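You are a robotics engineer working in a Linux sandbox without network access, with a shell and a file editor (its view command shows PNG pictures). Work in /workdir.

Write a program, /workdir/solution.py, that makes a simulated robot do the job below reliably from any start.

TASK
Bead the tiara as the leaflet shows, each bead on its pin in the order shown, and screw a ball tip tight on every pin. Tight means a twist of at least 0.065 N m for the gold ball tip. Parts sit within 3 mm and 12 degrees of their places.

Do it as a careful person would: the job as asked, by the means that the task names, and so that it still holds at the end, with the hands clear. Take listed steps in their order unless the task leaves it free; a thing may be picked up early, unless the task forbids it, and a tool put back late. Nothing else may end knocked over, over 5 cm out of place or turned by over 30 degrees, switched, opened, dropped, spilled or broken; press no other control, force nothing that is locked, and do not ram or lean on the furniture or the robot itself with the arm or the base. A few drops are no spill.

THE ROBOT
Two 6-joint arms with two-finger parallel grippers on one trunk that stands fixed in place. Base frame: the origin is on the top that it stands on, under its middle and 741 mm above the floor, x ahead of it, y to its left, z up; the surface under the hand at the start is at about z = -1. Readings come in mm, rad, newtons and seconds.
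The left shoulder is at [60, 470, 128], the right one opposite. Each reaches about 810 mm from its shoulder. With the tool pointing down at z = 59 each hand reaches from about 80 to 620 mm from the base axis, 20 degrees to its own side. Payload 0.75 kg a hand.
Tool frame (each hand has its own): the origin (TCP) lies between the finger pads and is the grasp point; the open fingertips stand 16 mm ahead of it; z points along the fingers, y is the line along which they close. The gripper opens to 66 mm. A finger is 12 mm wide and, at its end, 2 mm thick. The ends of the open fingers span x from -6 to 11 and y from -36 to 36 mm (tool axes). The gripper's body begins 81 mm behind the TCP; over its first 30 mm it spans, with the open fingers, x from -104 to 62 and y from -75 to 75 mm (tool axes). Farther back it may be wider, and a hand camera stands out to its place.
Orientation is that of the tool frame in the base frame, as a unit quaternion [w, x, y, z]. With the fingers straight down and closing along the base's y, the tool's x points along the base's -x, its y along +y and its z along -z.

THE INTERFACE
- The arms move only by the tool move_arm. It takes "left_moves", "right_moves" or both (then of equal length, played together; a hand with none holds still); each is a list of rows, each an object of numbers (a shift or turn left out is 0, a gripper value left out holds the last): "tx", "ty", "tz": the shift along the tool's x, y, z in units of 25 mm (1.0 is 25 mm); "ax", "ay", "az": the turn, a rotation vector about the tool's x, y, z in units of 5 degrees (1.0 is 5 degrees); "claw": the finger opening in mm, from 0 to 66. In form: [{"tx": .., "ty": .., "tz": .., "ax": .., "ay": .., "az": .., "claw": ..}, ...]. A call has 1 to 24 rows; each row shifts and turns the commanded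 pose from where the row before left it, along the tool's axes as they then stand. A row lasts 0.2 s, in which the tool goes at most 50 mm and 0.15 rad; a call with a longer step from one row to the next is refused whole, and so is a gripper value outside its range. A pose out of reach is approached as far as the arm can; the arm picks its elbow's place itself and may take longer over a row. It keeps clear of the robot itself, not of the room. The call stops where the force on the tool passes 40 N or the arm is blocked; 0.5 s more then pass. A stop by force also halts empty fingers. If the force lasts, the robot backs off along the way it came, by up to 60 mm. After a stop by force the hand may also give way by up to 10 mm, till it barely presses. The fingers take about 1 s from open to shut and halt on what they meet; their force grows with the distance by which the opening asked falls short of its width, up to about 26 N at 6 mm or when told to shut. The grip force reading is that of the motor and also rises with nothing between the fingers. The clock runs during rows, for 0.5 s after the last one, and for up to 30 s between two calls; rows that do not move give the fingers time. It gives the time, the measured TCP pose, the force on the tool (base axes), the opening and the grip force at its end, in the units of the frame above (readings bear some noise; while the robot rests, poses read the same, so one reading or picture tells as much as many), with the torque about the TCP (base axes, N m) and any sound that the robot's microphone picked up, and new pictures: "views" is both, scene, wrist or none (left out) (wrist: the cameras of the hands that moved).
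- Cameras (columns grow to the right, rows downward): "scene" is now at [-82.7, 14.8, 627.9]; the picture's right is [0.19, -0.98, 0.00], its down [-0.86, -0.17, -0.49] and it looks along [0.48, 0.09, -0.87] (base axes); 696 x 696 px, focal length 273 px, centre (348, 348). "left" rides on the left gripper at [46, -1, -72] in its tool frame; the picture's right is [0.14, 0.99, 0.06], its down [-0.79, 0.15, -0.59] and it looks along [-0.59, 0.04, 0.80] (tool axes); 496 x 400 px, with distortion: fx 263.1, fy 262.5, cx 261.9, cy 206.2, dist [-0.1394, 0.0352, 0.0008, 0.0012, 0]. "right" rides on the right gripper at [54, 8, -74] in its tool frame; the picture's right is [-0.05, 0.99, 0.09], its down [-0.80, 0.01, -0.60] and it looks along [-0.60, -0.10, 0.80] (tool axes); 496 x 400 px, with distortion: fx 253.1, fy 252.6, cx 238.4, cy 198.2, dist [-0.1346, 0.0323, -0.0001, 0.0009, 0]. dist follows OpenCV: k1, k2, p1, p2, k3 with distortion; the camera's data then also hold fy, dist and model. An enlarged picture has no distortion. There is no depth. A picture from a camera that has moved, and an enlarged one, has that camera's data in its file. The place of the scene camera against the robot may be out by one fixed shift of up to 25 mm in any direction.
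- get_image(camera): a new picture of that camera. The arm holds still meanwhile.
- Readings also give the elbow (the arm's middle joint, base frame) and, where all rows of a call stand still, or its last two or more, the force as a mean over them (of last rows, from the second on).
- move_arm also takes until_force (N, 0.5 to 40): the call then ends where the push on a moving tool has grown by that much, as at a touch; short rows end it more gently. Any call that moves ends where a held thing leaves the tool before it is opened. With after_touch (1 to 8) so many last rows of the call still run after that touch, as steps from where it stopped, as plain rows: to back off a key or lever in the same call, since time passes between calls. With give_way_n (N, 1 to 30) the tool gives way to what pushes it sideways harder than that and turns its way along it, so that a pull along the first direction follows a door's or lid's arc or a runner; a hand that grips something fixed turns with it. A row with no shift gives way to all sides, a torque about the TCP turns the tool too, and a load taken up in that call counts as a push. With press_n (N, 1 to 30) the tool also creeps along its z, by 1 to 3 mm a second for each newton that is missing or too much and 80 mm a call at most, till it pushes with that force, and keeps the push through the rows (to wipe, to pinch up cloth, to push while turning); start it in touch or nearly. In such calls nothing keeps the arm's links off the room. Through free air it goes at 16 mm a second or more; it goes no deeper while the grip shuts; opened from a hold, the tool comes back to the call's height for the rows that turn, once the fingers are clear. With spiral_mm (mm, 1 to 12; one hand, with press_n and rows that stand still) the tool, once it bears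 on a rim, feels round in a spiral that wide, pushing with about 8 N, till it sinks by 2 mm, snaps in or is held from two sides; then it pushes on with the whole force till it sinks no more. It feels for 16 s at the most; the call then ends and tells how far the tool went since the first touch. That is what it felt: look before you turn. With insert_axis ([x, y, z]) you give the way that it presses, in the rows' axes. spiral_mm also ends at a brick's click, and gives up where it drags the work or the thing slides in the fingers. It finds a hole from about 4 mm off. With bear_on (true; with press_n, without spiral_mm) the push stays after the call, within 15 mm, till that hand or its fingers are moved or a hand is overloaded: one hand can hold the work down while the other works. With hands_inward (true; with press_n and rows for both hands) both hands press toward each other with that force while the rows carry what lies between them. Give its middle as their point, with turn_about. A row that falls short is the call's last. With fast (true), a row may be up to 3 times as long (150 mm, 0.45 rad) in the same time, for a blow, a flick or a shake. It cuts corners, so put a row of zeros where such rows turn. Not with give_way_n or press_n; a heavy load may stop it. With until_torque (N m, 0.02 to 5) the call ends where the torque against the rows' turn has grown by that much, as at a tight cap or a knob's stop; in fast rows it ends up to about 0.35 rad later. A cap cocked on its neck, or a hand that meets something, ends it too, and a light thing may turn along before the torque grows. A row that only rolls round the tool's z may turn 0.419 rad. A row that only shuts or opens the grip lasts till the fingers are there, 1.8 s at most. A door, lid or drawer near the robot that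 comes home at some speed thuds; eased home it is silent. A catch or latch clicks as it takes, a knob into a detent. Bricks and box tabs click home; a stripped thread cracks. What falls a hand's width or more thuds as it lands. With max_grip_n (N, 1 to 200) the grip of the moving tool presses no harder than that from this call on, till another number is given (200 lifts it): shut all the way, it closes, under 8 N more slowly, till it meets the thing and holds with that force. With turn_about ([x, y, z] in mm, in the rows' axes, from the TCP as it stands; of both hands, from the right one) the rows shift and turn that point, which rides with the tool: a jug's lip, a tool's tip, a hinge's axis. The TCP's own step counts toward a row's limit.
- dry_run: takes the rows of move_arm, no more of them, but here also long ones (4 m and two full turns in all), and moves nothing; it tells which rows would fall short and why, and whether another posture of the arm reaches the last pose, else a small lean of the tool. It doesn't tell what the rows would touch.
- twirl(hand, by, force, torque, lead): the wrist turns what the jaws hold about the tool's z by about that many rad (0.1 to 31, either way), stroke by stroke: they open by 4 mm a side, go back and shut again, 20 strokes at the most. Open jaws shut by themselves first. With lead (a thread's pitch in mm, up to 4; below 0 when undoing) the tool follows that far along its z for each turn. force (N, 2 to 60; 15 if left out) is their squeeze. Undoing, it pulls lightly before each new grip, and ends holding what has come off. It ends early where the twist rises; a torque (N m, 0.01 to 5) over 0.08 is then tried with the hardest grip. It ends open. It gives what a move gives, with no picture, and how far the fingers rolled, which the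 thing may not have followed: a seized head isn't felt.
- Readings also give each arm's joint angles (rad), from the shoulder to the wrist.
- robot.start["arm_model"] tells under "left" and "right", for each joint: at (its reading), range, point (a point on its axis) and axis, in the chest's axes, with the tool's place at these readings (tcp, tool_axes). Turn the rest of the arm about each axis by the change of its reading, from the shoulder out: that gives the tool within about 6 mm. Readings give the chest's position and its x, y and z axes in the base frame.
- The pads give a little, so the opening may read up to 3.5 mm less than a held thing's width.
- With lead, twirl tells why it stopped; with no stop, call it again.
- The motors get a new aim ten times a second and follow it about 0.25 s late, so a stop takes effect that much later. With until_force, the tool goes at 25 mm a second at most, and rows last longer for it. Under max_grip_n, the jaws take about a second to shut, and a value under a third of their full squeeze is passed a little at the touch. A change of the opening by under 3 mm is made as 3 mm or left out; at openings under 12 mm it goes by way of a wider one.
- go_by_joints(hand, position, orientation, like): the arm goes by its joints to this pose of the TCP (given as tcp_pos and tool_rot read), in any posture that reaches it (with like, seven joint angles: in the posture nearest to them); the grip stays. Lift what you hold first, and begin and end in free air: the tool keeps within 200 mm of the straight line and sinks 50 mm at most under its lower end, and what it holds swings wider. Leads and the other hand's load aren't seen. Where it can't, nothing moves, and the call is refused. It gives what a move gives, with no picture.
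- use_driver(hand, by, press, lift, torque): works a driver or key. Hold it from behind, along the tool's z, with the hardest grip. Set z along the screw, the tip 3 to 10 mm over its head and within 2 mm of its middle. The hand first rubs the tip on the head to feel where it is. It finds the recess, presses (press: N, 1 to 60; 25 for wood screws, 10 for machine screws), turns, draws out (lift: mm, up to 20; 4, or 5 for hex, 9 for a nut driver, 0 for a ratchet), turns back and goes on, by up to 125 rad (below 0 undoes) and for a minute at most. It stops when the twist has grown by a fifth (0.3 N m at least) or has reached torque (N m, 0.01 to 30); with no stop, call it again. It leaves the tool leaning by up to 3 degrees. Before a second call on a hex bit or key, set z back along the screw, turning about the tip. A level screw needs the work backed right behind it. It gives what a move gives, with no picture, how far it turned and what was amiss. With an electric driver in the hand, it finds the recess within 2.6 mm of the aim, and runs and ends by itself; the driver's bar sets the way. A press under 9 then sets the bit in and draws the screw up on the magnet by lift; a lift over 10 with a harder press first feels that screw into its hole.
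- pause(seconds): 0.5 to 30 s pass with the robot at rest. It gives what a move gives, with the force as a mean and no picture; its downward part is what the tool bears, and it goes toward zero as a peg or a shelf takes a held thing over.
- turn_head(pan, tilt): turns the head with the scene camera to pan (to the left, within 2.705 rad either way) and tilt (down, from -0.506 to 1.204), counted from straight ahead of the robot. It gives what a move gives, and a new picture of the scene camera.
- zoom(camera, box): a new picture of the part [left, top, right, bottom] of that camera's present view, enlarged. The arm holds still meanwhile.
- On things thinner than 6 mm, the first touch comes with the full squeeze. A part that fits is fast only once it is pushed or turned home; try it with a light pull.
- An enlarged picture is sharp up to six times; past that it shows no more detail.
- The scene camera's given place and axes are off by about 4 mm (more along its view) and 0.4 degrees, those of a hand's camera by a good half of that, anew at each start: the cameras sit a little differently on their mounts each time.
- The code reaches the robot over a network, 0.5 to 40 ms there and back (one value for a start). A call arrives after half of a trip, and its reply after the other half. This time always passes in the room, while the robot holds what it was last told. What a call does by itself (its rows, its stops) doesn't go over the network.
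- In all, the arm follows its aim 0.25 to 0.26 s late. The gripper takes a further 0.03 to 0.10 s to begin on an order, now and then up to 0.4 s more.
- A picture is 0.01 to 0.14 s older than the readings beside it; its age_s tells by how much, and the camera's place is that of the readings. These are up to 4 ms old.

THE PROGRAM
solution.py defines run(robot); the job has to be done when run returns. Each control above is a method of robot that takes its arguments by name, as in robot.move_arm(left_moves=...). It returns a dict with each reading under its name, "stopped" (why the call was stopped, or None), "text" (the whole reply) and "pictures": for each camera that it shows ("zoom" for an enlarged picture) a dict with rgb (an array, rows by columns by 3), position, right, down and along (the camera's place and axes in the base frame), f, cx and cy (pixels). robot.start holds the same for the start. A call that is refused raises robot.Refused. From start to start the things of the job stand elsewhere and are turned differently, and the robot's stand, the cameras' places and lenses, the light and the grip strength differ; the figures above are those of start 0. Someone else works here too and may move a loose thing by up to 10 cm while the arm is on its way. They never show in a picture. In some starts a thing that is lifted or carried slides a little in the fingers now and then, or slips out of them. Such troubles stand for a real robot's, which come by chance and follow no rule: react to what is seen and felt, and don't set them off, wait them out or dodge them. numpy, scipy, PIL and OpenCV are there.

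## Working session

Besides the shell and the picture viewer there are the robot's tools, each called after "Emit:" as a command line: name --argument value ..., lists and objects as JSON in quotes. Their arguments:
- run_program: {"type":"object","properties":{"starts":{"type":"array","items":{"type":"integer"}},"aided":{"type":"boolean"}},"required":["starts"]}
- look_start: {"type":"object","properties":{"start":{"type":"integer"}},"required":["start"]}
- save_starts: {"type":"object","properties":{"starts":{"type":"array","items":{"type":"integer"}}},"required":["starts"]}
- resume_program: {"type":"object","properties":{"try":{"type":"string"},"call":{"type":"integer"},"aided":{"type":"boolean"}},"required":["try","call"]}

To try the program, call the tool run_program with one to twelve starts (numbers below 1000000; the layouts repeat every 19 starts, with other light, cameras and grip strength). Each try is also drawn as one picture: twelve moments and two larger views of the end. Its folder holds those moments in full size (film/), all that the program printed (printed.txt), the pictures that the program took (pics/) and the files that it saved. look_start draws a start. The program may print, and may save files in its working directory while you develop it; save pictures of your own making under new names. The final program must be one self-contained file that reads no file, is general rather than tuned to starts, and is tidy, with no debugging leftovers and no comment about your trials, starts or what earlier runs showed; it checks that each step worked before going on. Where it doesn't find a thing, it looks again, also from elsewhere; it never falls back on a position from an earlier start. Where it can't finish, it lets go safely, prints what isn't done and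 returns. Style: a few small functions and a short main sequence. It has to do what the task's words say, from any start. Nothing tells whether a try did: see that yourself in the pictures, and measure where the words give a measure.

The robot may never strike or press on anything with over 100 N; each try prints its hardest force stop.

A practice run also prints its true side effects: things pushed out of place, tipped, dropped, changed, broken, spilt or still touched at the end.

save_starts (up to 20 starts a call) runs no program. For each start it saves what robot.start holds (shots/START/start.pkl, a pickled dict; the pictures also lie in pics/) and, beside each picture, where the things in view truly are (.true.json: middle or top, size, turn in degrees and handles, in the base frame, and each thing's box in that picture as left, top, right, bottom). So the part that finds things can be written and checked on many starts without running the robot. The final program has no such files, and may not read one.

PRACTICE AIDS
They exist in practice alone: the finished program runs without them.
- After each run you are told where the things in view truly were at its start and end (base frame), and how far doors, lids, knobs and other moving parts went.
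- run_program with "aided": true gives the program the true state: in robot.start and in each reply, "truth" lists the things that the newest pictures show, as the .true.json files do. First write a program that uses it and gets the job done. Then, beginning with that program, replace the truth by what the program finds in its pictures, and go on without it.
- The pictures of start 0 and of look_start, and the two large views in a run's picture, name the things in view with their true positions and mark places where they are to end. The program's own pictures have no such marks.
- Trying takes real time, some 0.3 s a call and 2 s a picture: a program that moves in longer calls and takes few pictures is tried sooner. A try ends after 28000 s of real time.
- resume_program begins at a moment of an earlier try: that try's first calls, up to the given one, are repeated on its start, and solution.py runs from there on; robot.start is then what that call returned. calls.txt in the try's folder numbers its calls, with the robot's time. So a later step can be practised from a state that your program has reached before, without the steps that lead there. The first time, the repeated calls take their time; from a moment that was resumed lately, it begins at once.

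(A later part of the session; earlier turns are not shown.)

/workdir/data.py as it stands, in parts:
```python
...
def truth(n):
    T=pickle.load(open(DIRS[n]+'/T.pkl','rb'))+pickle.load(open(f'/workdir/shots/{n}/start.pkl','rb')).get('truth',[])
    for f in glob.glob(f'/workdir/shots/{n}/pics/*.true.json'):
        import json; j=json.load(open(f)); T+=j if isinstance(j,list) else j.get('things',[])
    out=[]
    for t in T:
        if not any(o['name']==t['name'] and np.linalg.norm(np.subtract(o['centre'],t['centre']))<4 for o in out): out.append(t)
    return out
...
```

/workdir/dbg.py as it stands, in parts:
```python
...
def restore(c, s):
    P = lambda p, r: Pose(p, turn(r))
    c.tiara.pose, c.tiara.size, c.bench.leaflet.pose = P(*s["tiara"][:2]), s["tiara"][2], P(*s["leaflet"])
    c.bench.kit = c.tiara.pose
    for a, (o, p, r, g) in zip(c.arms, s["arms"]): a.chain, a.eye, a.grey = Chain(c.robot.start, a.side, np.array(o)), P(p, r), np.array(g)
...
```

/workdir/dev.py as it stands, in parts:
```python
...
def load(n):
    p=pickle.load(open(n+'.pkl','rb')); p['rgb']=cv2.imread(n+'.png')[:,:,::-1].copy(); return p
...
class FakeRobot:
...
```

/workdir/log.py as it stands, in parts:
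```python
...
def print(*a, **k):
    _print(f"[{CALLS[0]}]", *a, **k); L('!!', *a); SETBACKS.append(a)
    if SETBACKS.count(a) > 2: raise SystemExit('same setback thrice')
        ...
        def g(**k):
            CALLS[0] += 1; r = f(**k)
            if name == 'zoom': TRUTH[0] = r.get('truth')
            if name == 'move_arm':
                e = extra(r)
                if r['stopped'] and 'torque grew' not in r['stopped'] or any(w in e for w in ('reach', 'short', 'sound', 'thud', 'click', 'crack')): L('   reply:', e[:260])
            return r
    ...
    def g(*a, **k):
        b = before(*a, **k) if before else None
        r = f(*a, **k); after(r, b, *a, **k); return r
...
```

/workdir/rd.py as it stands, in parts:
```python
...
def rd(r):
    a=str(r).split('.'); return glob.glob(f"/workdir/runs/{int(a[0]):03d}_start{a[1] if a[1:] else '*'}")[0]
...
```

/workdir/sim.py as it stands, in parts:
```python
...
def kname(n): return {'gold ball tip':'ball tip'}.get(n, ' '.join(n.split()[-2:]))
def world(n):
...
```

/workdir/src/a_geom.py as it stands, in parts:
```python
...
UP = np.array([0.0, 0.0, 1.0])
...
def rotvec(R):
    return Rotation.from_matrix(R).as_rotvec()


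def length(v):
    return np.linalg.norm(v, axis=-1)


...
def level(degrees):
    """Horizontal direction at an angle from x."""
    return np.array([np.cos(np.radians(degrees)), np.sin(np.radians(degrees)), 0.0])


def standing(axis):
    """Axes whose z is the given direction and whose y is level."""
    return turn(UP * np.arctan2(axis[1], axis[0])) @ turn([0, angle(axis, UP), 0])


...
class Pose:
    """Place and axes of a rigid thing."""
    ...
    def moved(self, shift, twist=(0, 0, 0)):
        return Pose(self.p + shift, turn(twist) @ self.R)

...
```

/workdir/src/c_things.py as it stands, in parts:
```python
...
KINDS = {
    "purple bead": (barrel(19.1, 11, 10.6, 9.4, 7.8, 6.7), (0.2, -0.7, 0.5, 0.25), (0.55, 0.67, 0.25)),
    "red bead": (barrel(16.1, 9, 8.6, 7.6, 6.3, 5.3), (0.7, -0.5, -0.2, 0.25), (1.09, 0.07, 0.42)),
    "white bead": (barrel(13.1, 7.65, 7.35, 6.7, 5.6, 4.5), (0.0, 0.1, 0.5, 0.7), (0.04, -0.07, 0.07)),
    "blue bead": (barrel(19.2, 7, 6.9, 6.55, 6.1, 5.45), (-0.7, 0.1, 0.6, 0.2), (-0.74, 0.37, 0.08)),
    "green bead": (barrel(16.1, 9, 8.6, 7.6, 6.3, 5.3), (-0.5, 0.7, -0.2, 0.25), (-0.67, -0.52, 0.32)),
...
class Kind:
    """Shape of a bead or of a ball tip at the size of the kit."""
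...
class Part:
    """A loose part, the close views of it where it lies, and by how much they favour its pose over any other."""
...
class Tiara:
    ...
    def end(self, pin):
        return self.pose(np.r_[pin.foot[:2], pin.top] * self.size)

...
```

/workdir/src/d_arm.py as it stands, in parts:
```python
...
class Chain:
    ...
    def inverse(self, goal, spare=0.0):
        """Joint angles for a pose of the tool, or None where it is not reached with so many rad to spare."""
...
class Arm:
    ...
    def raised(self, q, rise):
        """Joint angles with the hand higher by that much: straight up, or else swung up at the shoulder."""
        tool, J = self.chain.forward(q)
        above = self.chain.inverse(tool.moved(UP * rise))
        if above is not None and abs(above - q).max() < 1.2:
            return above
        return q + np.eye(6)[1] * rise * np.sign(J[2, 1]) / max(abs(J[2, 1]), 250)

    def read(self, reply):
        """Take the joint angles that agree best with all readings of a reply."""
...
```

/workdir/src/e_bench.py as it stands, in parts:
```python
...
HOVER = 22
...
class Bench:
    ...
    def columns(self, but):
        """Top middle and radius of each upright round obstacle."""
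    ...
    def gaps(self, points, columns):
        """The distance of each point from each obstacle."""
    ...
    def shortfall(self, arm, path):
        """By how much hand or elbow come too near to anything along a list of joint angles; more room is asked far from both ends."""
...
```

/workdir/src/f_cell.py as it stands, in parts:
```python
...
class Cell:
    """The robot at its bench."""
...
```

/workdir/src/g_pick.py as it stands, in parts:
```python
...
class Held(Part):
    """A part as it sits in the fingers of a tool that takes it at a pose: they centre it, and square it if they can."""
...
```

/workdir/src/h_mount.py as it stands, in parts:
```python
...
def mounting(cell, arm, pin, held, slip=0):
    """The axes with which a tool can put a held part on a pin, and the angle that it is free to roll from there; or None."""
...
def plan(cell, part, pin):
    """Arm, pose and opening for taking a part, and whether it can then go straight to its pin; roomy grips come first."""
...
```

```bash
cd /workdir && cat ed.py log.py dbg.py res.sh lg.sh sv.py; ls; ls runs | tail -8
```

```text
def sub(f,a,b):
    f='/workdir/'+f; s=open(f).read(); assert s.count(a)==1,(f,a,s.count(a)); open(f,'w').write(s.replace(a,b))
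def between(f,a,b,new):
    f='/workdir/'+f; s=open(f).read(); i=s.index(a); j=s.index(b,i) if b else len(s); open(f,'w').write(s[:i]+new+s[j:])


def L(*a):
    with open('log.txt', 'a') as f: _print(f"[{CALLS[0]} v{_N[0]-1} {time.time()-T0:.0f}s]", *a, file=f)
_print = print
def print(*a, **k):
    _print(f"[{CALLS[0]}]", *a, **k); L('!!', *a); SETBACKS.append(a)
    if SETBACKS.count(a) > 2: raise SystemExit('same setback thrice')
SETBACKS = []
T0 = time.time()
def hook_robot(robot):
    def wrap(name):
        f = getattr(robot, name)
        def g(**k):
            CALLS[0] += 1; r = f(**k)
            if name == 'zoom': TRUTH[0] = r.get('truth')
            if name == 'move_arm':
                e = extra(r)
                if r['stopped'] and 'torque grew' not in r['stopped'] or any(w in e for w in ('reach', 'short', 'sound', 'thud', 'click', 'crack')): L('   reply:', e[:260])
            return r
        return g
    class R:
        start, Refused = robot.start, robot.Refused
    for n in ('zoom', 'move_arm', 'turn_head', 'pause'): setattr(R, n, staticmethod(wrap(n)))
    return R
def true_of(name, p):
    ts = [t for t in TRUTH[0] or [] if t['name'].endswith(name) and length(np.subtract(t['centre'], p)) < 30]
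    t = min(ts, key=lambda t: length(np.subtract(t['centre'], p)), default=None)
    return t and f"true{np.subtract(t['centre'], p).round(1)} tilt {t.get('tilt')} yaw {t['yaw']}"
def azel(a): return f"lean {np.degrees(angle(a, UP)):.0f} az {np.degrees(np.arctan2(a[1], a[0])):.0f}"
def W(name, after, before=None):
    f = globals()[name]
    def g(*a, **k):
        b = before(*a, **k) if before else None
        r = f(*a, **k); after(r, b, *a, **k); return r
    globals()[name] = g
_learn = Part.learn
def _ln(self, view, pixel):
    r = _learn(self, view, pixel)
    if r:
        L('  learn', self.kind.name[:4], f"{FIT[0]:.2f}", self.pose.p.round(1), azel(self.pose.axis), f"lead {self.lead:.2f}", true_of(self.kind.name, self.pose.p))
    else: L('  NO FIT', f"{FIT[0]:.2f}")
    return r
Part.learn = _ln
W('watch', lambda r, b, cell, arm, part: r or L('  NOT SEEN', part.kind.name, part.pose.p, true_of(part.kind.name, part.pose.p)))
W('plan', lambda r, b, cell, part, pin: L(' plan', r[0].side, f"tilt {tilt_of(r[1].R[2]):.0f} phi {tilt_of(Held(part, r[1]).pose.axis):.0f} open {r[2]:.0f}", 'direct' if r[3] else 'stage', 'CROSS' * bool(Held(part, r[1]).crosswise)))
W('take', lambda r, b, cell, arm, *a: L(' take', r, r and (arm.held.pose.p.round(1), arm.opening, arm.reply[arm.side + '_grip_force'])))
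W('follow_held', lambda r, b, arm, view: L(f"  held {FIT[0]:.2f}", arm.held.pose.p.round(1), 'moved', (arm.held.pose.p - b).round(1), azel(arm.tool.R @ arm.held.pose.axis), true_of(arm.held.kind.name, arm.tool(arm.held.pose.p))), lambda arm, view: arm.held.pose.p)
W('follow_tiara', lambda r, b, cell, view: L(f"  tiara {FIT[0]:.2f} moved", (cell.tiara.pose.p - b.p).round(1), f"{np.degrees(rotvec(cell.tiara.pose.R @ b.R.T)[2]):.1f}", true_of('band', cell.tiara.pose(np.array([-15, 0, 46]) * cell.tiara.size))), lambda cell, view: cell.tiara.pose)
W('set_down', lambda r, b, cell, arm: L(' set down', cell.bench.loose[-1].pose.p.round(1), azel(arm.tool.R @ b.pose.axis)), lambda cell, arm: arm.held)
W('enter', lambda r, b, cell, arm, pin, nudge: L('  enter', nudge, 'misses', *[m.round(1) for m in MISS[-3:]], 'F', arm.reply[arm.side + '_contact_force']))
W('slide_home', lambda r, b, cell, arm, pin, m: L('  slide', r, *[m.round(1) for m in MISS[-2:]], 'F', arm.reply[arm.side + '_contact_force']))
W('start_thread', lambda r, b, cell, arm, pin, m: L('  start', r, 'off', (b(arm.held.pose.p) - cell.tiara.seat(pin, len(pin.stack), arm.held.kind)).round(1) @ np.eye(3)), lambda cell, arm, pin, m: arm.tool)
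W('sight_top', lambda r, b, cell, arm, pin: L('  top', None if r is None else ((r - cell.tiara.seat(pin, len(pin.stack) - 1)).round(1), 'in tool', arm.tool.inverse()(r).round(1)), f"{FIT[0]:.2f}", true_of(pin.stack[-1].name, cell.tiara.seat(pin, len(pin.stack) - 1))))
W('follow_bead', lambda r, b, cell, arm, pin, view: L(f"  bead {FIT[0]:.2f} moved", (cell.tiara.end(pin) - b).round(1)), lambda cell, arm, pin, view: cell.tiara.end(pin))
W('follow_thread', lambda r, b, cell, pin, view: L(f"  thread {r} th {LASTFIT[0]:.2f} moved", (cell.tiara.end(pin) - b).round(1), true_of('band', cell.tiara.pose(np.array([-15, 0, 46]) * cell.tiara.size))), lambda cell, pin, view: cell.tiara.end(pin))
W('comes_along', lambda r, b, cell, arm, pin: L('  along', r, (arm.tool.p - b).round(1), 'F', arm.reply[arm.side + '_contact_force'], true_of('band', cell.tiara.pose(np.array([-15, 0, 46]) * cell.tiara.size))), lambda cell, arm, pin: arm.tool.p)
LASTFIT = [0]; _vf = View.fit
def _vfit(*a):
    r = _vf(*a); LASTFIT[0] = r[1]; return r
View.fit = _vfit
W('do_step', lambda *a: None, lambda cell, pin, kind: (L('STEP', kind.name, pin.name), pickle.dump(dict(state(cell), stacks=[[k.name for k in p.stack] for p in cell.tiara.pins], head=(cell.head.p, cell.head.R), lens=cell.lens, grey=cell.grey, kit=(cell.bench.kit.p, cell.bench.kit.R),
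  loose=[(p.kind.name, p.pose.p) for p in cell.bench.loose], aims=[a.aim for a in cell.arms], step=(pin.name, kind.name)), open(f'step{CALLS[0]}.pkl', 'wb'))))
MISS, FIT = [], [0]
_best = best
def best(fits):
    r = _best(fits); FIT[0] = r[1]; return r
_glide = Arm.glide
def _gl(self, goal, *a, **k):
    _glide(self, goal, *a, **k); MISS.append(self.tool.p - goal.p)
Arm.glide = _gl
_roll = Arm.roll
def _rl(self, by, **k):
    p = self.tool.p; r = _roll(self, by, **k)
    if by > 0: L(f"  stroke {np.degrees(r[0]):.0f}/{np.degrees(by):.0f}", 'STOP' * r[1], 'drift', (self.tool.p - p).round(1), 'w', self.opening, 'F', self.reply[self.side + '_contact_force'], 'T', self.reply[self.side + '_torque'][2])
    return r
Arm.roll = _rl
_survey = Cell.survey
def _sur(self):
    _survey(self); pickle.dump(state(self), open('state.pkl', 'wb')); L('survey', [(p.kind.name[:4], *p.pose.p.round().astype(int).tolist()) for p in self.bench.loose])
Cell.survey = _sur
_cal = Cell.calibrate
def _cl(self):
    _cal(self); L('calibrated', self.tiara.pose.p, round(self.tiara.size, 3), *[np.degrees(a.nominal.at - a.chain.at).round(1) for a in self.arms])
Cell.calibrate = _cl
_run = run
def run(robot):
    pickle.dump(robot.start, open('start.pkl', 'wb')); _run(hook_robot(robot)); L('END')


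# ---- development only
import pickle, time, os, sys
TRUTH = [None]; CALLS = [0]
np.set_printoptions(precision=2, suppress=True, linewidth=170)
_N = [0]
def _save(view, tag, **k):
    n = f"v{_N[0]:03d}_{tag}"; _N[0] += 1; view.name = n
    pic = dict(view.pic); cv2.imwrite(n + ".png", pic.pop("rgb")[:, :, ::-1])
    pic.update(k, cam=(view.camera.p, view.camera.R), hidden=np.packbits(view.hidden > 0)); pickle.dump(pic, open(n + ".pkl", "wb"))
_vi = View.__init__
def _vinit(self, picture, camera): _vi(self, picture, camera); self.pic = picture
View.__init__ = _vinit
_look = Arm.look
def _lk(self, point, radius):
    v = _look(self, point, radius)
    _save(v, self.side[0] + '_' + sys._getframe(1).f_code.co_name, q=self.q, side=self.side, opening=self.opening, tool=(self.tool.p, self.tool.R), eye=(self.eye.p, self.eye.R), point=point, grey=self.grey,
          held=self.held and (self.held.kind.name, self.held.pose.p, self.held.pose.R), truth=TRUTH[0], caller=sys._getframe(1).f_code.co_name, tiara=(CELL.tiara.pose.p, CELL.tiara.pose.R, CELL.tiara.size, [[k.name for k in p.stack] for p in CELL.tiara.pins]))
    return v
Arm.look = _lk
_ci = Cell.__init__
def _cinit(self, robot):
    global CELL
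    CELL = self; _ci(self, robot)
Cell.__init__ = _cinit
_ov = Cell.overlook
def _over(self, point, radius):
    v = _ov(self, point, radius); _save(v, "s", point=point); return v
Cell.overlook = _over
def state(c):
    return dict(tiara=(c.tiara.pose.p.tolist(), rotvec(c.tiara.pose.R).tolist(), float(c.tiara.size)), leaflet=(c.bench.leaflet.pose.p.tolist(), rotvec(c.bench.leaflet.pose.R).tolist()),
                arms=[((a.nominal.at - a.chain.at).tolist(), a.eye.p.tolist(), rotvec(a.eye.R).tolist(), a.grey.tolist()) for a in c.arms])
def restore(c, s):
    P = lambda p, r: Pose(p, turn(r))
    c.tiara.pose, c.tiara.size, c.bench.leaflet.pose = P(*s["tiara"][:2]), s["tiara"][2], P(*s["leaflet"])
    c.bench.kit = c.tiara.pose
    for a, (o, p, r, g) in zip(c.arms, s["arms"]): a.chain, a.eye, a.grey = Chain(c.robot.start, a.side, np.array(o)), P(p, r), np.array(g)
def resumed(robot, startfile, statefile):
    now = robot.start; s = pickle.load(open(startfile, 'rb')); s.update({k: v for k, v in now.items() if k != 'pictures'}); robot.start = s
    c = Cell(robot); restore(c, pickle.load(open(statefile, 'rb'))); c.kinds = {name: Kind(name, c.tiara.size) for name in KINDS}
    return c
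def show(arm,tag):
    r=arm.reply; s=arm.side; print(tag,'tool',arm.tool.p,'roll',round(arm.q[5],2),'open',arm.opening,'grip',r[s+'_grip_force'],'F',r[s+'_contact_force'],'T',r[s+'_torque'],'t',r['time'])
def extra(r): return ' | '.join(l for l in r['text'].split('\n') if not l.startswith(('left_','right_','chest','head','time')))
#!/bin/bash
# res.sh run call [nsteps]: build a solution that goes on from a step's beginning
d=$(python3 /workdir/rd.py $1)
cat > /workdir/e4.py <<X


def run(robot):
    f = '$d/step$2.pkl'; s = pickle.load(open(f, 'rb')); CALLS[0] = $2
    robot = hook_robot(robot); cell = resumed(robot, '$d/start.pkl', f); pickle.dump(robot.start, open('start.pkl', 'wb')); pickle.dump(s, open('state.pkl', 'wb'))
    cell.bench.kit, cell.head, cell.lens, cell.grey = Pose(*s['kit']), Pose(*s['head']), s['lens'], s['grey']
    for pin, st in zip(cell.tiara.pins, s['stacks']): pin.stack = [cell.kinds[n] for n in st]
    for a, aim in zip(cell.arms, s['aims']): a.aim = aim
    cell.bench.loose = [Part(cell.kinds[n], p) for n, p in s['loose']]
    for name, kind in STEPS[STEPS.index(s['step']):][:${3:-99}]:
        do_step(cell, next(pin for pin in cell.tiara.pins if pin.name == name), cell.kinds[kind])
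    let_go(cell); L('END')
X
/workdir/b.sh dbg.py log.py e4.py
#!/bin/bash
# lg.sh run[_startN] firstcall lastcall [exclude-regex]
awk -v a=$2 -v b=$3 '{n=substr($1,2)+0; if(n>=a&&n<=b)print}' $(python3 /workdir/rd.py $1)/log.txt | grep -Ev "${4:-^$}" | sed -E 's/array//g; s/ +/ /g; s/\[ /[/g; s/ \]/]/g; s/\.0\b//g; s/ [0-9]+s\]/]/' | cut -c1-${W:-150}
# head surveys with truth: yields (tag, cell, [(view, point)], truth)
from sim import world, truth, setup, kname, DIRS
from dev import *
from rd import rd
exec(open('dbg.py').read().split('def state')[1].join(['def state','']).split('def resumed')[0])
PTS=[np.array(p) for p in product((110, 360), (-280, 10, 300), [0])]
def surveys(part=0,parts=1):
    jobs=list(range(19))+[d for d in sorted(glob.glob('runs/0[2-9]*')) if int(d[5:8])>=27 and os.path.exists(d+'/state.pkl') and os.path.exists(d+'/log.txt') and 'calibrated' in open(d+'/log.txt').read()]
    for j in jobs[part::parts]:
        if isinstance(j,int):
            c=world(j); T,V,tr,shift,sh=setup(j); c.grey=c.tiara.grey(V['mid'],c.tiara.pose); vs=[V[f'tile{i}'] for i in range(6)]; n=j
        else:
            n=int(j.split('start')[1])%19; c=Cell(FakeRobot(j+'/start.pkl')); st=sorted(glob.glob(j+'/step*.pkl'),key=lambda f:int(f.split('step')[1][:-4]))
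            restore(c,pickle.load(open(st[0] if st else j+'/state.pkl','rb'))); c.kinds={k:Kind(k,c.tiara.size) for k in KINDS}
            fs=sorted(glob.glob(j+'/v???_s.pkl')); vs=[lv(f[:-4]) for f in fs[2:8]]; c.grey=c.tiara.grey(lv(fs[1][:-4]),c.tiara.pose)
        yield str(j)[-12:],c,[(v,v.at_height(np.array([348,348.]),0)) for v in vs],[(kname(t['name']),np.array(t['centre'],float)) for t in truth(n) if kname(t['name']) in KINDS]
if __name__=='__main__':
    for tag,c,tiles,tr in surveys(int(sys.argv[1]),2):
        it=iter(tiles); c.park=c.check_tiara=lambda *a:None; c.overlook=lambda *a:next(it)[0]; t0=time.time(); SURVEY(c)
        got=[(p.kind.name,p.pose.p) for p in c.bench.loose]; near=lambda a,L:any(a[0]==b[0] and length((a[1]-b[1])[:2])<16 for b in L)
        f=lambda L:[(a[0][:5],*a[1][:2].round().astype(int).tolist()) for a in L]
        print(tag,len(tr),f'{time.time()-t0:.0f}s','missed',f([a for a in tr if not near(a,got)]),'extra',f([a for a in got if not near(a,tr)]),flush=True)
b.sh
col.py
data.py
dbg.py
dev.py
e3.py
e4.py
ed.py
lg.sh
log.py
mont.py
old
pe.py
pics
pt.py
pv.py
pz.py
rd.py
res.sh
rp.py
runs
s1.txt
s2.txt
shots
sim.py
sim2.py
sim3.py
solution.py
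src
start0
sv.py
t1.py
t2.py
truths.txt
029_start13
030_start13
031_start13
032_start13
033_start13
034_start40
034_start55
034_start56
```

```bash
cd /workdir && cat dev.py rd.py sim.py rp.py col.py; cat pv.py pt.py
```

```text
import glob,os,sys,pickle,time
for f in sorted(glob.glob('/workdir/src/*.py')): exec(compile(open(f).read(),f,'exec'))
np.set_printoptions(precision=2, suppress=True, linewidth=160)
from mont import mont
def load(n):
    p=pickle.load(open(n+'.pkl','rb')); p['rgb']=cv2.imread(n+'.png')[:,:,::-1].copy(); return p
def lv(n):
    p=load(n); v=View(p,Pose(*p['cam']) if 'cam' in p else camera_of(p)); v.pic=p; return v
class FakeRobot:
    def __init__(s,path): s.start=pickle.load(open(path,'rb'))
def draw(view,thing=None,pose=None,reach=3,k=2,crop=None,gamma=1,im=None):
    if im is None:
        im=cv2.resize(np.clip(np.exp(view.log)-15,0,255)[:,:,::-1],None,fx=k,fy=k,interpolation=cv2.INTER_CUBIC)
        im=(255*(np.clip(im,0,255)/255.)**gamma).astype(np.uint8).copy()
    if thing is None: return im
    pts,nrm,tn=thing.outline(view,pose); u=view.project(pts)
    if len(u):
        m,s=view.edges(u,nrm,tn,reach)
        for p,a,b in zip(u,m,s): cv2.circle(im,tuple(int(round(x*16)) for x in (p+.5)*k-.5),16,(0,255,0) if abs(a)<1 and b>.05 else (255,0,255),-1,cv2.LINE_AA,4)
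    if crop is not None and len(u):
        c=((u.max(0)+u.min(0))/2*k); h=(u.max(0)-u.min(0)).max()*k*crop/2
        im=cv2.getRectSubPix(im,(int(2*h),int(2*h)),(float(c[0]),float(c[1])))
    return im
import glob,sys
def rd(r):
    a=str(r).split('.'); return glob.glob(f"/workdir/runs/{int(a[0]):03d}_start{a[1] if a[1:] else '*'}")[0]
if __name__=='__main__': print(rd(sys.argv[1]))
from data import *
import dev, io, contextlib
G=dev.__dict__
def kname(n): return {'gold ball tip':'ball tip'}.get(n, ' '.join(n.split()[-2:]))
def world(n):
    T,V,tr,shift,sh=setup(n)
    if not any('band' in t['name'] for t in tr):
        d=[np.array(t['centre'])-T.pose(np.array(p)*T.size) for t in tr for k,p in (('yellow',[-41,-236,6.5]),('green',[-101,236,8])) if k in t['name']]
        if d:
            d=np.mean(d,0)*[1,1,0]; T.pose=T.pose.moved(d); V['mid'].camera=V['mid'].camera.moved(d)
        else: print('no fix for',n)
    r=FakeRobot(f'/workdir/shots/{n}/start.pkl'); c=Cell(r)
    c.tiara.pose,c.tiara.size=T.pose,T.size; c.bench.kit=T.pose; c.kinds={k:Kind(k,T.size) for k in KINDS}
    c.find_leaflet(V['mid']); parts=[]
    for t in tr:
        k=kname(t['name'])
        if k in KINDS:
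            p=Part(c.kinds[k],t['centre']); R=np.array(t['axes']).T if 'axes' in t else None
            tilt=np.radians(t.get('tilt',0) or 0); az=t['yaw']
            ax=R[:,2] if R is not None else level(az-90)*np.sin(tilt)+UP*np.cos(tilt)
            if p.kind.is_bead and ax[2]<0: ax=-ax
            if ax[2]<.99: p.pose.R=standing(ax)
            dz=p.pose.p[2]-p.kind.depth(ax)-T.pose.p[2]; p.pose.p[2]=T.pose.p[2]+min((0,-11.5*T.size,12*T.size),key=lambda z:abs(z-dz))+p.kind.depth(ax); parts.append(p)
    c.bench.loose=parts
    for a in c.arms: a.q=a.aim=a.park
    return c
LOG=[]
def f_follow(s,path,speed=200,opening=None,touching=False):
    s.q=s.aim=path[-1]
    if opening is not None: s.opening=opening
def f_grip(s,o): s.opening=o if o else CUR[0].radius*2-1
def f_roll(s,by,**k): s.q=s.q+np.eye(6)[5]*by*s.chain.sense; return by,False
CUR=[None]
Arm.follow=f_follow; Arm.grip=f_grip; Arm.roll=f_roll; Arm.look=lambda *a:None
def f_watch(c,a,p): p.sightings.append(0); p.lead=1; CUR[0]=p.kind; return True
G['watch']=f_watch; G['follow_held']=lambda *a:1; G['follow_bead']=G['follow_thread']=G['follow_tiara']=lambda *a:1; G['sight_top']=lambda c,a,pin:c.tiara.seat(pin,len(pin.stack)-1)
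G["SURVEY"]=Cell.survey; Cell.survey=lambda s:None
def f_start(c,a,pin,m): return True
G['start_thread']=f_start
def f_tighten(c,pin):
    k,seat=pin.stack[-1],c.tiara.seat(pin,len(pin.stack)-1); a=min(c.arms,key=lambda a:length(a.tool.p-seat)); LOG.append(f"arc{np.degrees(G['strokes'](c,a,pin,seat,k)[0][2]):.0f}")
G['tighten']=f_tighten
_take=G['take']
def f_take(c,a,p,pose,o):
    (cl,m)=a.cloud(o); gap=(c.bench.gaps(pose(cl),c.bench.columns(p))-m).min(1); gap=np.sort(gap)[:2]; gap=gap[0] if gap[0]<0 else gap[1]
    r=_take(c,a,p,pose,o); LOG.append(f"{a.side[0].upper()}{'X' if a.held.crosswise else ''}{tilt_of(a.held.pose.axis):.0f}({gap:.0f}{'n' if o<2*p.kind.radius+8 else ''})"); return r
G['take']=f_take
_sd=G['set_down']
def f_sd(c,a):
    h=a.held; hp=h.pose; _rise=a.rise; ax=[]
    def rise(x): ax.append((a.tool*hp).axis); _rise(x)
    a.rise=rise; _sd(c,a); p=c.bench.loose[-1]; del a.rise; lean=np.degrees(angle(ax[0],UP)); LOG.append(f"down[{p.pose.p[0]:.0f},{p.pose.p[1]:.0f},{p.pose.p[2]-c.tiara.pose.p[2]:.0f};{lean:.0f}]")
    if lean>25: p.pose.R=standing(ax[0])
G['set_down']=f_sd
_sf=Bench.route
def f_route(s,arm,goal):
    p=_sf(s,arm,goal)
    if p is None or sys._getframe(1).f_code.co_name=='can_go': return p
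    sf=s.shortfall(arm,[arm.q]+p)
    if sf>0 or len(p)>3: LOG.append(f'<sf{sf:.0f},{len(p)}>')
    return p
Bench.route=f_route
if __name__=='__main__':
  for n in map(int,sys.argv[1:]):
    c=world(n); t0=time.time(); print('== layout',n,c.tiara.pose.p,round(c.tiara.size,2),len(c.bench.loose),len(c.bench.clearings(c.arms,None)))
    out=[]
    for name,k in STEPS:
        pin=next(p for p in c.tiara.pins if p.name==name); LOG.clear(); t1=time.time()
        try:
            G['mount'](c,G['fetch'](c,c.kinds[k],pin),pin); G['finish'](c,pin)
        except Setback as e:
            LOG.append('!!!!! '+str(e))
            for a in c.arms: a.held=None; a.q=a.park
        out.append(f"{k[:4]}:{' '.join(LOG)}"+(f" {time.time()-t1:.0f}s" if time.time()-t1>8 else ''))
    print(' | '.join(out)); print('time',round(time.time()-t0),flush=True)
from rd import rd
# replay watch / sight_top views of a run through the present code
from col import *
run=sys.argv[1]; lo,hi=(int(x) for x in sys.argv[2:4]) if len(sys.argv)>2 else (0,9999); d=rd(run)
c=Cell(FakeRobot(d+'/start.pkl')); part=None; out=[]
azel=lambda a:f"{np.degrees(angle(a,UP)):.0f}/{np.degrees(np.arctan2(a[1],a[0])):.0f}"
for v in views(run):
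    p=v.pic
    if p['caller'] not in('watch','sight_top') or not lo<=int(v.name[1:4])<=hi: continue
    T=p['tiara']; c.tiara.pose=c.bench.kit=Pose(T[0],T[1]); c.tiara.size=T[2]; K={n:Kind(n,T[2]) for n in KINDS}
    for pin,s in zip(c.tiara.pins,T[3]): pin.stack=[K[n] for n in s]
    arm=c.arms[p['side']=='right']; arm.grey=p['grey']; arm.look=lambda *a:v
    if p['caller']=='sight_top':
        pin=min(c.tiara.pins,key=lambda q:length((c.tiara.end(q)-p['point'])[:2])); r=sight_top(c,arm,pin)
        if r is None: print('\n',v.name,pin.stack[-1].name,'NOT ON',end='')
        continue
    t=truth_at(v,p['point'],25)
    if not t: continue
    if part is None or part.kind.name!=kname(t['name']) or length(part.pose.p-p['point'])>25 or len(part.sightings)>3: part=Part(K[kname(t['name'])],p['point']); print('\n',v.name[:4],part.kind.name,t.get('tilt'),t['yaw']-90,end=': ')
    ok=watch(c,arm,part); print(f"{azel(part.pose.axis)} L{part.lead:.2f}" if ok else 'MISS',(np.subtract(t['centre'],part.pose.p)).round(0),end=' | ')
from rd import rd
from dev import *
def views(run,pat='[lr]_*'):
    d=rd(run)
    for f in sorted(glob.glob(f'{d}/v???_{pat}.pkl')):
        v=lv(f[:-4]); v.name=f.split('/')[-1][:-4]; v.hidden=np.unpackbits(v.pic['hidden'])[:v.hidden.size].reshape(v.hidden.shape)*255; yield v
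def kname(n): return next((k for k in KINDS if n.endswith(k)),None)
def truth_at(v,point,r=14):
    ts=[t for t in v.pic['truth'] or [] if kname(t['name']) and length(np.subtract(t['centre'],point))<r]
    return min(ts,key=lambda t:length(np.subtract(t['centre'],point)),default=None)
if __name__=='__main__':
  for v in views(int(sys.argv[1])):
    p=v.pic
    if p['caller'] not in('watch','sight_top'): continue
    t=truth_at(v,p['point'],20)
    if not t: continue
    k=Kind(kname(t['name']),p['tiara'][2]); b=t['box'] if 'box' in t else None
    pose=v.align(k,Pose(p['point']),8,v.camera.R.T[:2]); pixel=v.project(pose.p); scale=v.px_per_mm(pose.p)
    rings = np.multiply.outer([0, 0.15, 0.3, 0.45, 0.6, 0.7], lathe([(1, 0)], 16)[:, :2])
    colours = v.sample(v.log, pixel + rings * k.radius * scale); body=colours[3:].reshape(-1,3)
    looks = np.r_[hue(body) - p['grey'], 0.4 * (colours[:5, :, 2].max() - np.median(body[:, 2]))]
    print(v.name,k.name,looks,'d',round(length(looks-k.looks),2),'lim',round(.15+.35*length(k.looks),2),k.colour_shows(v,pixel,scale,p['grey']),'grey',p['grey'],'n',len(list(k.spots(v,p['point'],p['grey']))))
from rd import rd
import sys,glob,cv2,numpy as np
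from mont import mont
run=rd(sys.argv[1])
ims=[]
for n in sys.argv[2:]:
    f=glob.glob(f'{run}/v{int(n):03d}_*.png')[0]; im=cv2.imread(f)
    im=(255*(im/255.)**0.7).astype(np.uint8); im=cv2.resize(im,(372,300)) if im.shape[0]!=im.shape[1] else cv2.resize(im,(300,300))
    im=cv2.copyMakeBorder(im,0,0,0,372-im.shape[1],cv2.BORDER_CONSTANT)
    cv2.putText(im,f.split('/')[-1][:-4],(3,14),0,0.5,(0,255,255),1); ims.append(im)
while len(ims)%4: ims.append(ims[0]*0)
cv2.imwrite('/workdir/pics/a.png',np.vstack([np.hstack(ims[i:i+4]) for i in range(0,len(ims),4)]))
# sight_top views with the fitted outline
from col import *
run=sys.argv[1]; d=rd(run); c=Cell(FakeRobot(d+'/start.pkl')); ims=[]
def getv(run,n):
    f=glob.glob(f'{rd(run)}/v{int(n):03d}_*.pkl')[0]; v=lv(f[:-4]); v.name=f.split('/')[-1][:-4]; v.hidden=np.unpackbits(v.pic['hidden'])[:v.hidden.size].reshape(v.hidden.shape)*255; return v
for n in sys.argv[2:]:
    v=getv(run,n); p=v.pic
    T=p['tiara']; c.tiara.pose=c.bench.kit=Pose(T[0],T[1]); c.tiara.size=T[2]; K={n:Kind(n,T[2]) for n in KINDS}
    for pin,s in zip(c.tiara.pins,T[3]): pin.stack=[K[n] for n in s]
    pin=min(c.tiara.pins,key=lambda q:length((c.tiara.end(q)-p['point'])[:2])); kind,seat=pin.stack[-1],p['point']
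    pose, share = best(kind.fit(v, start, [3, 3, 0.1], 0.01) for start in (Pose(seat), v.align(kind, Pose(seat), 7)))
    im=cv2.resize(draw(v,kind,pose,crop=1.9,gamma=.7),(370,370)); cv2.putText(im,f'{n} {share:.2f}',(3,14),0,.5,(0,255,255)); ims.append(im)
mont(ims,cols=4,w=370)
```

```bash
cd /workdir && ./lg.sh 34.56 85 110 | tail -30; echo; cat runs/034_start55/printed.txt | tail; cat runs/034_start40/printed.txt | tail
```

```text
[85 v31] STEP blue bead left outer
[88 v32] learn blue 0.77 [171. 380.6 -1.2] lean 90 az 0 lead 0.47 true[1. -4.6 0.2] tilt 90 yaw -180
[91 v33] learn blue 0.58 [172.2 373.1 2.8] lean 90 az 0 lead 0.03 true[-0.2 2.9 -3.8] tilt 90 yaw -180
[93 v34] learn blue 0.76 [174.3 371.7 4.4] lean 89 az 0 lead 0.39 true[-2.3 4.3 -5.4] tilt 90 yaw -180
[93 v34] plan left tilt 41 phi -48 open 22 direct 
[95 v35] learn blue 0.73 [174. 375.8 2.1] lean 89 az 0 lead 1.10 true[-2. 0.2 -3.1] tilt 90 yaw -180
[95 v35] take False False
[95 v35] plan left tilt 41 phi -48 open 22 direct 
[97 v36] learn blue 0.72 [173.5 376.7 1.1] lean 91 az 0 lead 1.55 true[-1.5 -0.7 -2.1] tilt 90 yaw -180
[101 v36] take True (([2.1, -0. , 12.5]), 11.4, 33.2)
[101 v36] !! blue bead for the left outer pin: there is no free way for the left arm
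[101 v36] !! blue bead for the left outer pin: there is no free way for the left arm
[101 v36] !! blue bead for the left outer pin: there is no free way for the left arm

[324] white bead for the left inner pin: the white bead is not in the fingers
[395] white bead for the left inner pin: no hand can take the white bead
[561] ball tip for the left inner pin: the ball tip is not seen on the left inner pin
[812] ball tip for the left outer pin: the ball tip is not seen on the left outer pin
[836] ball tip for the left outer pin: the ball tip is not seen on the left outer pin
[852] ball tip for the left outer pin: the ball tip is not seen on the left outer pin
same setback thrice
[631] ball tip for the right outer pin: the right arm was stopped in row 6 (right hand): the held thing left the tool; the commanded pose is now the measured one
[893] ball tip for the centre pin: no ball tip is felt on the centre pin
[922] The tiara is finished.
```

```bash
cd /workdir && sed -n 98,103p runs/034_start56/calls.txt | cut -c1-400; cat > t1.py <<'E'
from col import *
exec(open('dbg.py').read().split('def state')[1].join(['def state','']).split('def resumed')[0])
d=rd('34.56'); c=Cell(FakeRobot(d+'/start.pkl')); s=pickle.load(open(d+'/step85.pkl','rb')); restore(c,s); c.kinds={k:Kind(k,c.tiara.size) for k in KINDS}
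c.bench.loose=[Part(c.kinds[n],p) for n,p in s['loose']]
part=min(c.bench.loose,key=lambda p:length(p.pose.p-[173,376,0])); part.pose=Pose([173.5,376.7,1.1],standing(level(0)))
for a in c.arms: a.q=a.park
arm,pose,op,direct=plan(c,part,c.tiara.pins[0]); print(arm.side,pose.p,pose.R,direct)
arm.q=arm.chain.inverse(pose); arm.held=Held(part,arm.tool); arm.opening=11.4; c.bench.loose.remove(part); arm.q=arm.chain.inverse(pose.moved(UP*HOVER))
R,_=mounting(c,arm,c.tiara.pins[0],arm.held); goal=arm.chain.inverse(Pose(c.tiara.end(c.tiara.pins[0])+UP*28-R@arm.held.pose.p,R))
print(arm.q,goal,arm.waypoints)
for via,r in product([[]]+[[q] for q in arm.waypoints],(0,25,55,100,160)):
    path=[arm.q,arm.raised(arm.q,r),*via,arm.raised(goal,55),goal]; print(len(via),r,round(c.bench.shortfall(arm,path),1),arm.chain.pose(path[1]).p)
E
timeout 500 python3 t1.py
```

```text
98 217.8 s move_arm
99 219.2 s move_arm
100 220.1 s move_arm
101 221.6 s move_arm
left [183.22 376.7    8.87] [[-0.81  0.   -0.59]
 [ 0.    1.    0.  ]
 [ 0.59  0.   -0.81]] True
[0.34 0.05 2.43 0.26 1.28 0.21] [ 0.73  0.39  1.86  0.94  1.39 -2.3 ] [array([ 1.01, -0.11,  1.89,  0.  ,  1.36,  1.01]), array([ 1.32, -0.24,  2.03,  0.  ,  1.36,  1.32]), array([ 0.94, -0.25,  2.39,  0.  ,  0.99,  0.93])]
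0 0 39.7 [183.22 376.7   30.87]
0 25 51.3 [183.22 376.7   55.87]
0 55 63.9 [183.22 376.7   85.87]
0 100 81.6 [183.22 376.7  130.87]
0 160 75.5 [183.22 376.7  190.87]
1 0 42.5 [183.22 376.7   30.87]
1 25 47.2 [183.22 376.7   55.87]
1 55 49.3 [183.22 376.7   85.87]
1 100 51.5 [183.22 376.7  130.87]
1 160 61.3 [183.22 376.7  190.87]
1 0 23.9 [183.22 376.7   30.87]
1 25 32.2 [183.22 376.7   55.87]
1 55 41.3 [183.22 376.7   85.87]
1 100 51.5 [183.22 376.7  130.87]
1 160 61.3 [183.22 376.7  190.87]
1 0 6.2 [183.22 376.7   30.87]
1 25 18.5 [183.22 376.7   55.87]
1 55 39.8 [183.22 376.7   85.87]
1 100 51.5 [183.22 376.7  130.87]
1 160 61.3 [183.22 376.7  190.87]
```

```bash
cd /workdir && cat >> t1.py <<'E'
cloud,margin=arm.cloud(arm.opening,laden=True); cols=c.bench.columns(None)
for r in (0,100):
  path=[arm.q,arm.raised(arm.q,r),arm.raised(goal,55),goal]; print(path[1],path[2])
  for a,b in zip(path,path[1:]):
    for q in np.linspace(a,b,7):
        h=arm.chain.pose(q)(cloud); g=c.bench.gaps(h,cols)-margin; i,j=np.unravel_index(g.argmin(),g.shape); print(r,arm.chain.pose(q).p,round(g.min()),i,len(g),cloud[j],h[j])
E
timeout 500 python3 t1.py | tail -44
```

```text
[0.34 0.05 2.43 0.26 1.28 0.21] [ 0.73  0.29  1.8   0.92  1.49 -2.18]
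0 [183.22 376.7   30.87] 6 5 23 [ -36.    0. -235.] [350.48 376.7  199.83]
0 [183.22 376.7   30.87] 6 5 23 [ -36.    0. -235.] [350.48 376.7  199.83]
0 [183.22 376.7   30.87] 6 5 23 [ -36.    0. -235.] [350.48 376.7  199.83]
0 [183.22 376.7   30.87] 6 5 23 [ -36.    0. -235.] [350.48 376.7  199.83]
0 [183.22 376.7   30.87] 6 5 23 [ -36.    0. -235.] [350.48 376.7  199.83]
0 [183.22 376.7   30.87] 6 5 23 [ -36.    0. -235.] [350.48 376.7  199.83]
0 [183.22 376.7   30.87] 6 5 23 [ -36.    0. -235.] [350.48 376.7  199.83]
0 [183.22 376.7   30.87] 6 5 23 [ -36.    0. -235.] [350.48 376.7  199.83]
0 [200.65 334.92  41.35] -11 5 24 [ -36.    0. -235.] [366.2  337.91 211.96]
0 [213.56 291.01  54.64] -24 5 29 [   0.   36. -235.] [373.96 349.87 219.96]
0 [221.51 245.94  70.89] -30 5 31 [  36.   36. -235.] [380.12 341.73 224.13]
0 [224.23 200.72  90.12] -23 5 35 [  36.    0. -235.] [372.98 303.94 244.2 ]
0 [221.57 156.46 112.28] -11 5 38 [  36.  -36. -235.] [363.   287.87 255.61]
0 [213.58 114.25 137.17] 14 5 41 [  36.  -36. -235.] [378.56 251.07 246.18]
0 [213.58 114.25 137.17] 14 5 41 [  36.  -36. -235.] [378.56 251.07 246.18]
0 [213.94 113.76 128.04] 18 5 41 [  36.  -36. -235.] [378.94 250.69 236.86]
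0 [214.16 113.47 118.88] 22 5 41 [  36.  -36. -235.] [379.17 250.47 227.59]
0 [214.23 113.37 109.71] 27 5 41 [  36.  -36. -235.] [379.24 250.4  218.39]
0 [214.16 113.47 100.53] 28 34 41 [ 6.51  0.   21.44] [202.44 106.68  82.67]
0 [213.94 113.76  91.35] 27 34 41 [ 2.41  0.   19.39] [201.58 106.61  78.01]
0 [213.58 114.25  82.17] 18 32 41 [13.64  0.   13.16] [211.31 112.94  63.4 ]
[ 0.34 -0.2   2.28  0.25  1.67  0.3 ] [ 0.73  0.29  1.8   0.92  1.49 -2.18]
100 [183.22 376.7   30.87] 6 5 23 [ -36.    0. -235.] [350.48 376.7  199.83]
100 [185.58 375.28  46.7 ] -8 5 23 [ -36.    0. -235.] [352.95 375.82 215.55]
100 [187.04 374.42  62.96] -20 5 23 [ -36.    0. -235.] [354.48 375.27 231.73]
100 [187.56 374.12  79.59] -31 5 23 [ -36.    0. -235.] [355.03 375.07 248.33]
100 [187.12 374.39  96.49] -38 5 23 [ -36.    0. -235.] [354.57 375.23 265.25]
100 [185.68 375.25 113.61] -41 5 23 [ -36.    0. -235.] [353.06 375.77 282.45]
100 [183.22 376.7  130.87] -40 5 23 [ -36.    0. -235.] [350.48 376.7  299.83]
100 [183.22 376.7  130.87] -40 5 23 [ -36.    0. -235.] [350.48 376.7  299.83]
100 [197.34 335.74 131.92] -66 5 24 [ -36.   36. -235.] [375.91 369.43 289.39]
100 [208.01 292.89 133.12] -62 5 29 [ -36.   36. -235.] [392.26 320.61 285.11]
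100 [215.03 248.73 134.38] -65 5 30 [  36.   36. -235.] [380.33 341.27 282.46]
100 [218.31 203.85 135.56] -38 5 35 [  36.    0. -235.] [373.17 304.61 285.18]
100 [217.81 158.83 136.55] -18 5 38 [  36.  -36. -235.] [363.74 288.74 276.71]
100 [213.58 114.25 137.17] 14 5 41 [  36.  -36. -235.] [378.56 251.07 246.18]
100 [213.58 114.25 137.17] 14 5 41 [  36.  -36. -235.] [378.56 251.07 246.18]
100 [213.94 113.76 128.04] 18 5 41 [  36.  -36. -235.] [378.94 250.69 236.86]
100 [214.16 113.47 118.88] 22 5 41 [  36.  -36. -235.] [379.17 250.47 227.59]
100 [214.23 113.37 109.71] 27 5 41 [  36.  -36. -235.] [379.24 250.4  218.39]
100 [214.16 113.47 100.53] 28 34 41 [ 6.51  0.   21.44] [202.44 106.68  82.67]
100 [213.94 113.76  91.35] 27 34 41 [ 2.41  0.   19.39] [201.58 106.61  78.01]
100 [213.58 114.25  82.17] 18 32 41 [13.64  0.   13.16] [211.31 112.94  63.4 ]
```

```bash
cd /workdir && cat > t2.py <<'E'
from sim import *
for n in range(19):
    c=world(n); tr=truth(n); print(n,c.tiara.pose.p.round(),round(np.degrees(rotvec(c.tiara.pose.R)[2])),c.bench.leaflet.pose.p.round(),round(np.degrees(rotvec(c.bench.leaflet.pose.R)[2])),[(t['name'],t.get('centre'),t.get('size')) for t in tr if kname(t['name']) not in KINDS and 'band' not in t['name']][:4])
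E
timeout 550 python3 t2.py | cut -c1-330; ls runs/034_start56 | head -20; ls runs/034_start56/film
```

```text
0 [357.  45.  10.] 6 [504.  51.   1.] 10 []
1 [314. 102.   1.] 6 [480. 113.  -8.] 8 [('tiara bead board', [292.0, 100.0, 2.0], [538.0, 230.0, 23.0])]
2 [245. -12.  11.] -6 [405. -65.   2.] -7 []
3 [263. -23.  11.] -4 [416. -34.   2.] 2 []
4 [358.  23.   4.] -7 [512.  19.  -5.] -5 []
5 [343.  50.   7.] 6 [490.  64.  -2.] 12 []
6 [340. -11.   5.] 0 [476. -15.  -4.] 4 []
7 [239.  27.   1.] 1 [377.   4.  -8.] 4 [('tiara leaflet', [465.0, 18.0, 123.0], [420.0, 193.0, 265.0])]
8 [320.  33.   9.] -1 [474.  38.  -0.] -5 []
9 [293. -68.   5.] -3 [ 449. -105.   -4.] -7 []
10 [318.   5.   1.] 6 [485.  -7.  -8.] 5 [('tiara bead board', [296.0, 4.0, 2.0], [534.0, 229.0, 23.0]), ('tiara leaflet', [581.0, 1.0, 123.0], [420.0, 193.0, 265.0])]
11 [281.   9.   7.] 2 [430.  22.  -2.] -4 [('tiara bead board', [258.0, 9.0, 8.0], [549.0, 235.0, 24.0]), ('tiara leaflet', [526.0, 15.0, 129.0], [420.0, 193.0, 265.0])]
12 [299.  45.   3.] 1 [450.  45.  -6.] -3 []
13 [214.  92.   3.] 2 [338.  75.  -6.] 2 [('tiara leaflet', [432.0, 77.0, 124.0], [420.0, 193.0, 265.0])]
14 [315. -67.   2.] 1 [465. -87.  -7.] -3 []
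15 [335.  21.   3.] 4 [503.  27.  -6.] 5 [('tiara bead board', [311.0, 19.0, 4.0], [576.0, 247.0, 25.0])]
16 [319. -33.   9.] 0 [470. -47.  -0.] -1 []
17 [334. -33.   8.] -5 [483. -46.  -1.] -10 []
18 [237.  53.   3.] 1 [394.  13.  -6.] 3 []
calls.txt
film
film.png
log.txt
pics
printed.txt
solution.py
start.pkl
state.pkl
step63.pkl
step85.pkl
v000_s.pkl
v000_s.png
v001_l_sight_tiara.pkl
v001_l_sight_tiara.png
v002_l_sight_tiara.pkl
v002_l_sight_tiara.png
v003_l_sight_tiara.pkl
v003_l_sight_tiara.png
v004_l_sight_tiara.pkl
00_0s.png
01_11s.png
02_28s.png
03_40s.png
04_63s.png
05_78s.png
06_105s.png
07_122s.png
08_144s.png
09_162s.png
10_191s.png
11_222s.png
```

```bash
cd /workdir && python3 -c "
import cv2,numpy as np
a=[cv2.imread(f) for f in ['runs/034_start56/film/11_222s.png','shots/18/pics/000_scene.png','shots/4/pics/000_scene.png','shots/13/pics/000_scene.png']]
print([x.shape for x in a])
a=[cv2.resize(x,(int(x.shape[1]*480/x.shape[0]),480)) for x in a]
cv2.imwrite('pics/a.png',np.hstack(a))"
```

```text
[(400, 640, 3), (696, 696, 3), (696, 696, 3), (696, 696, 3)]
```

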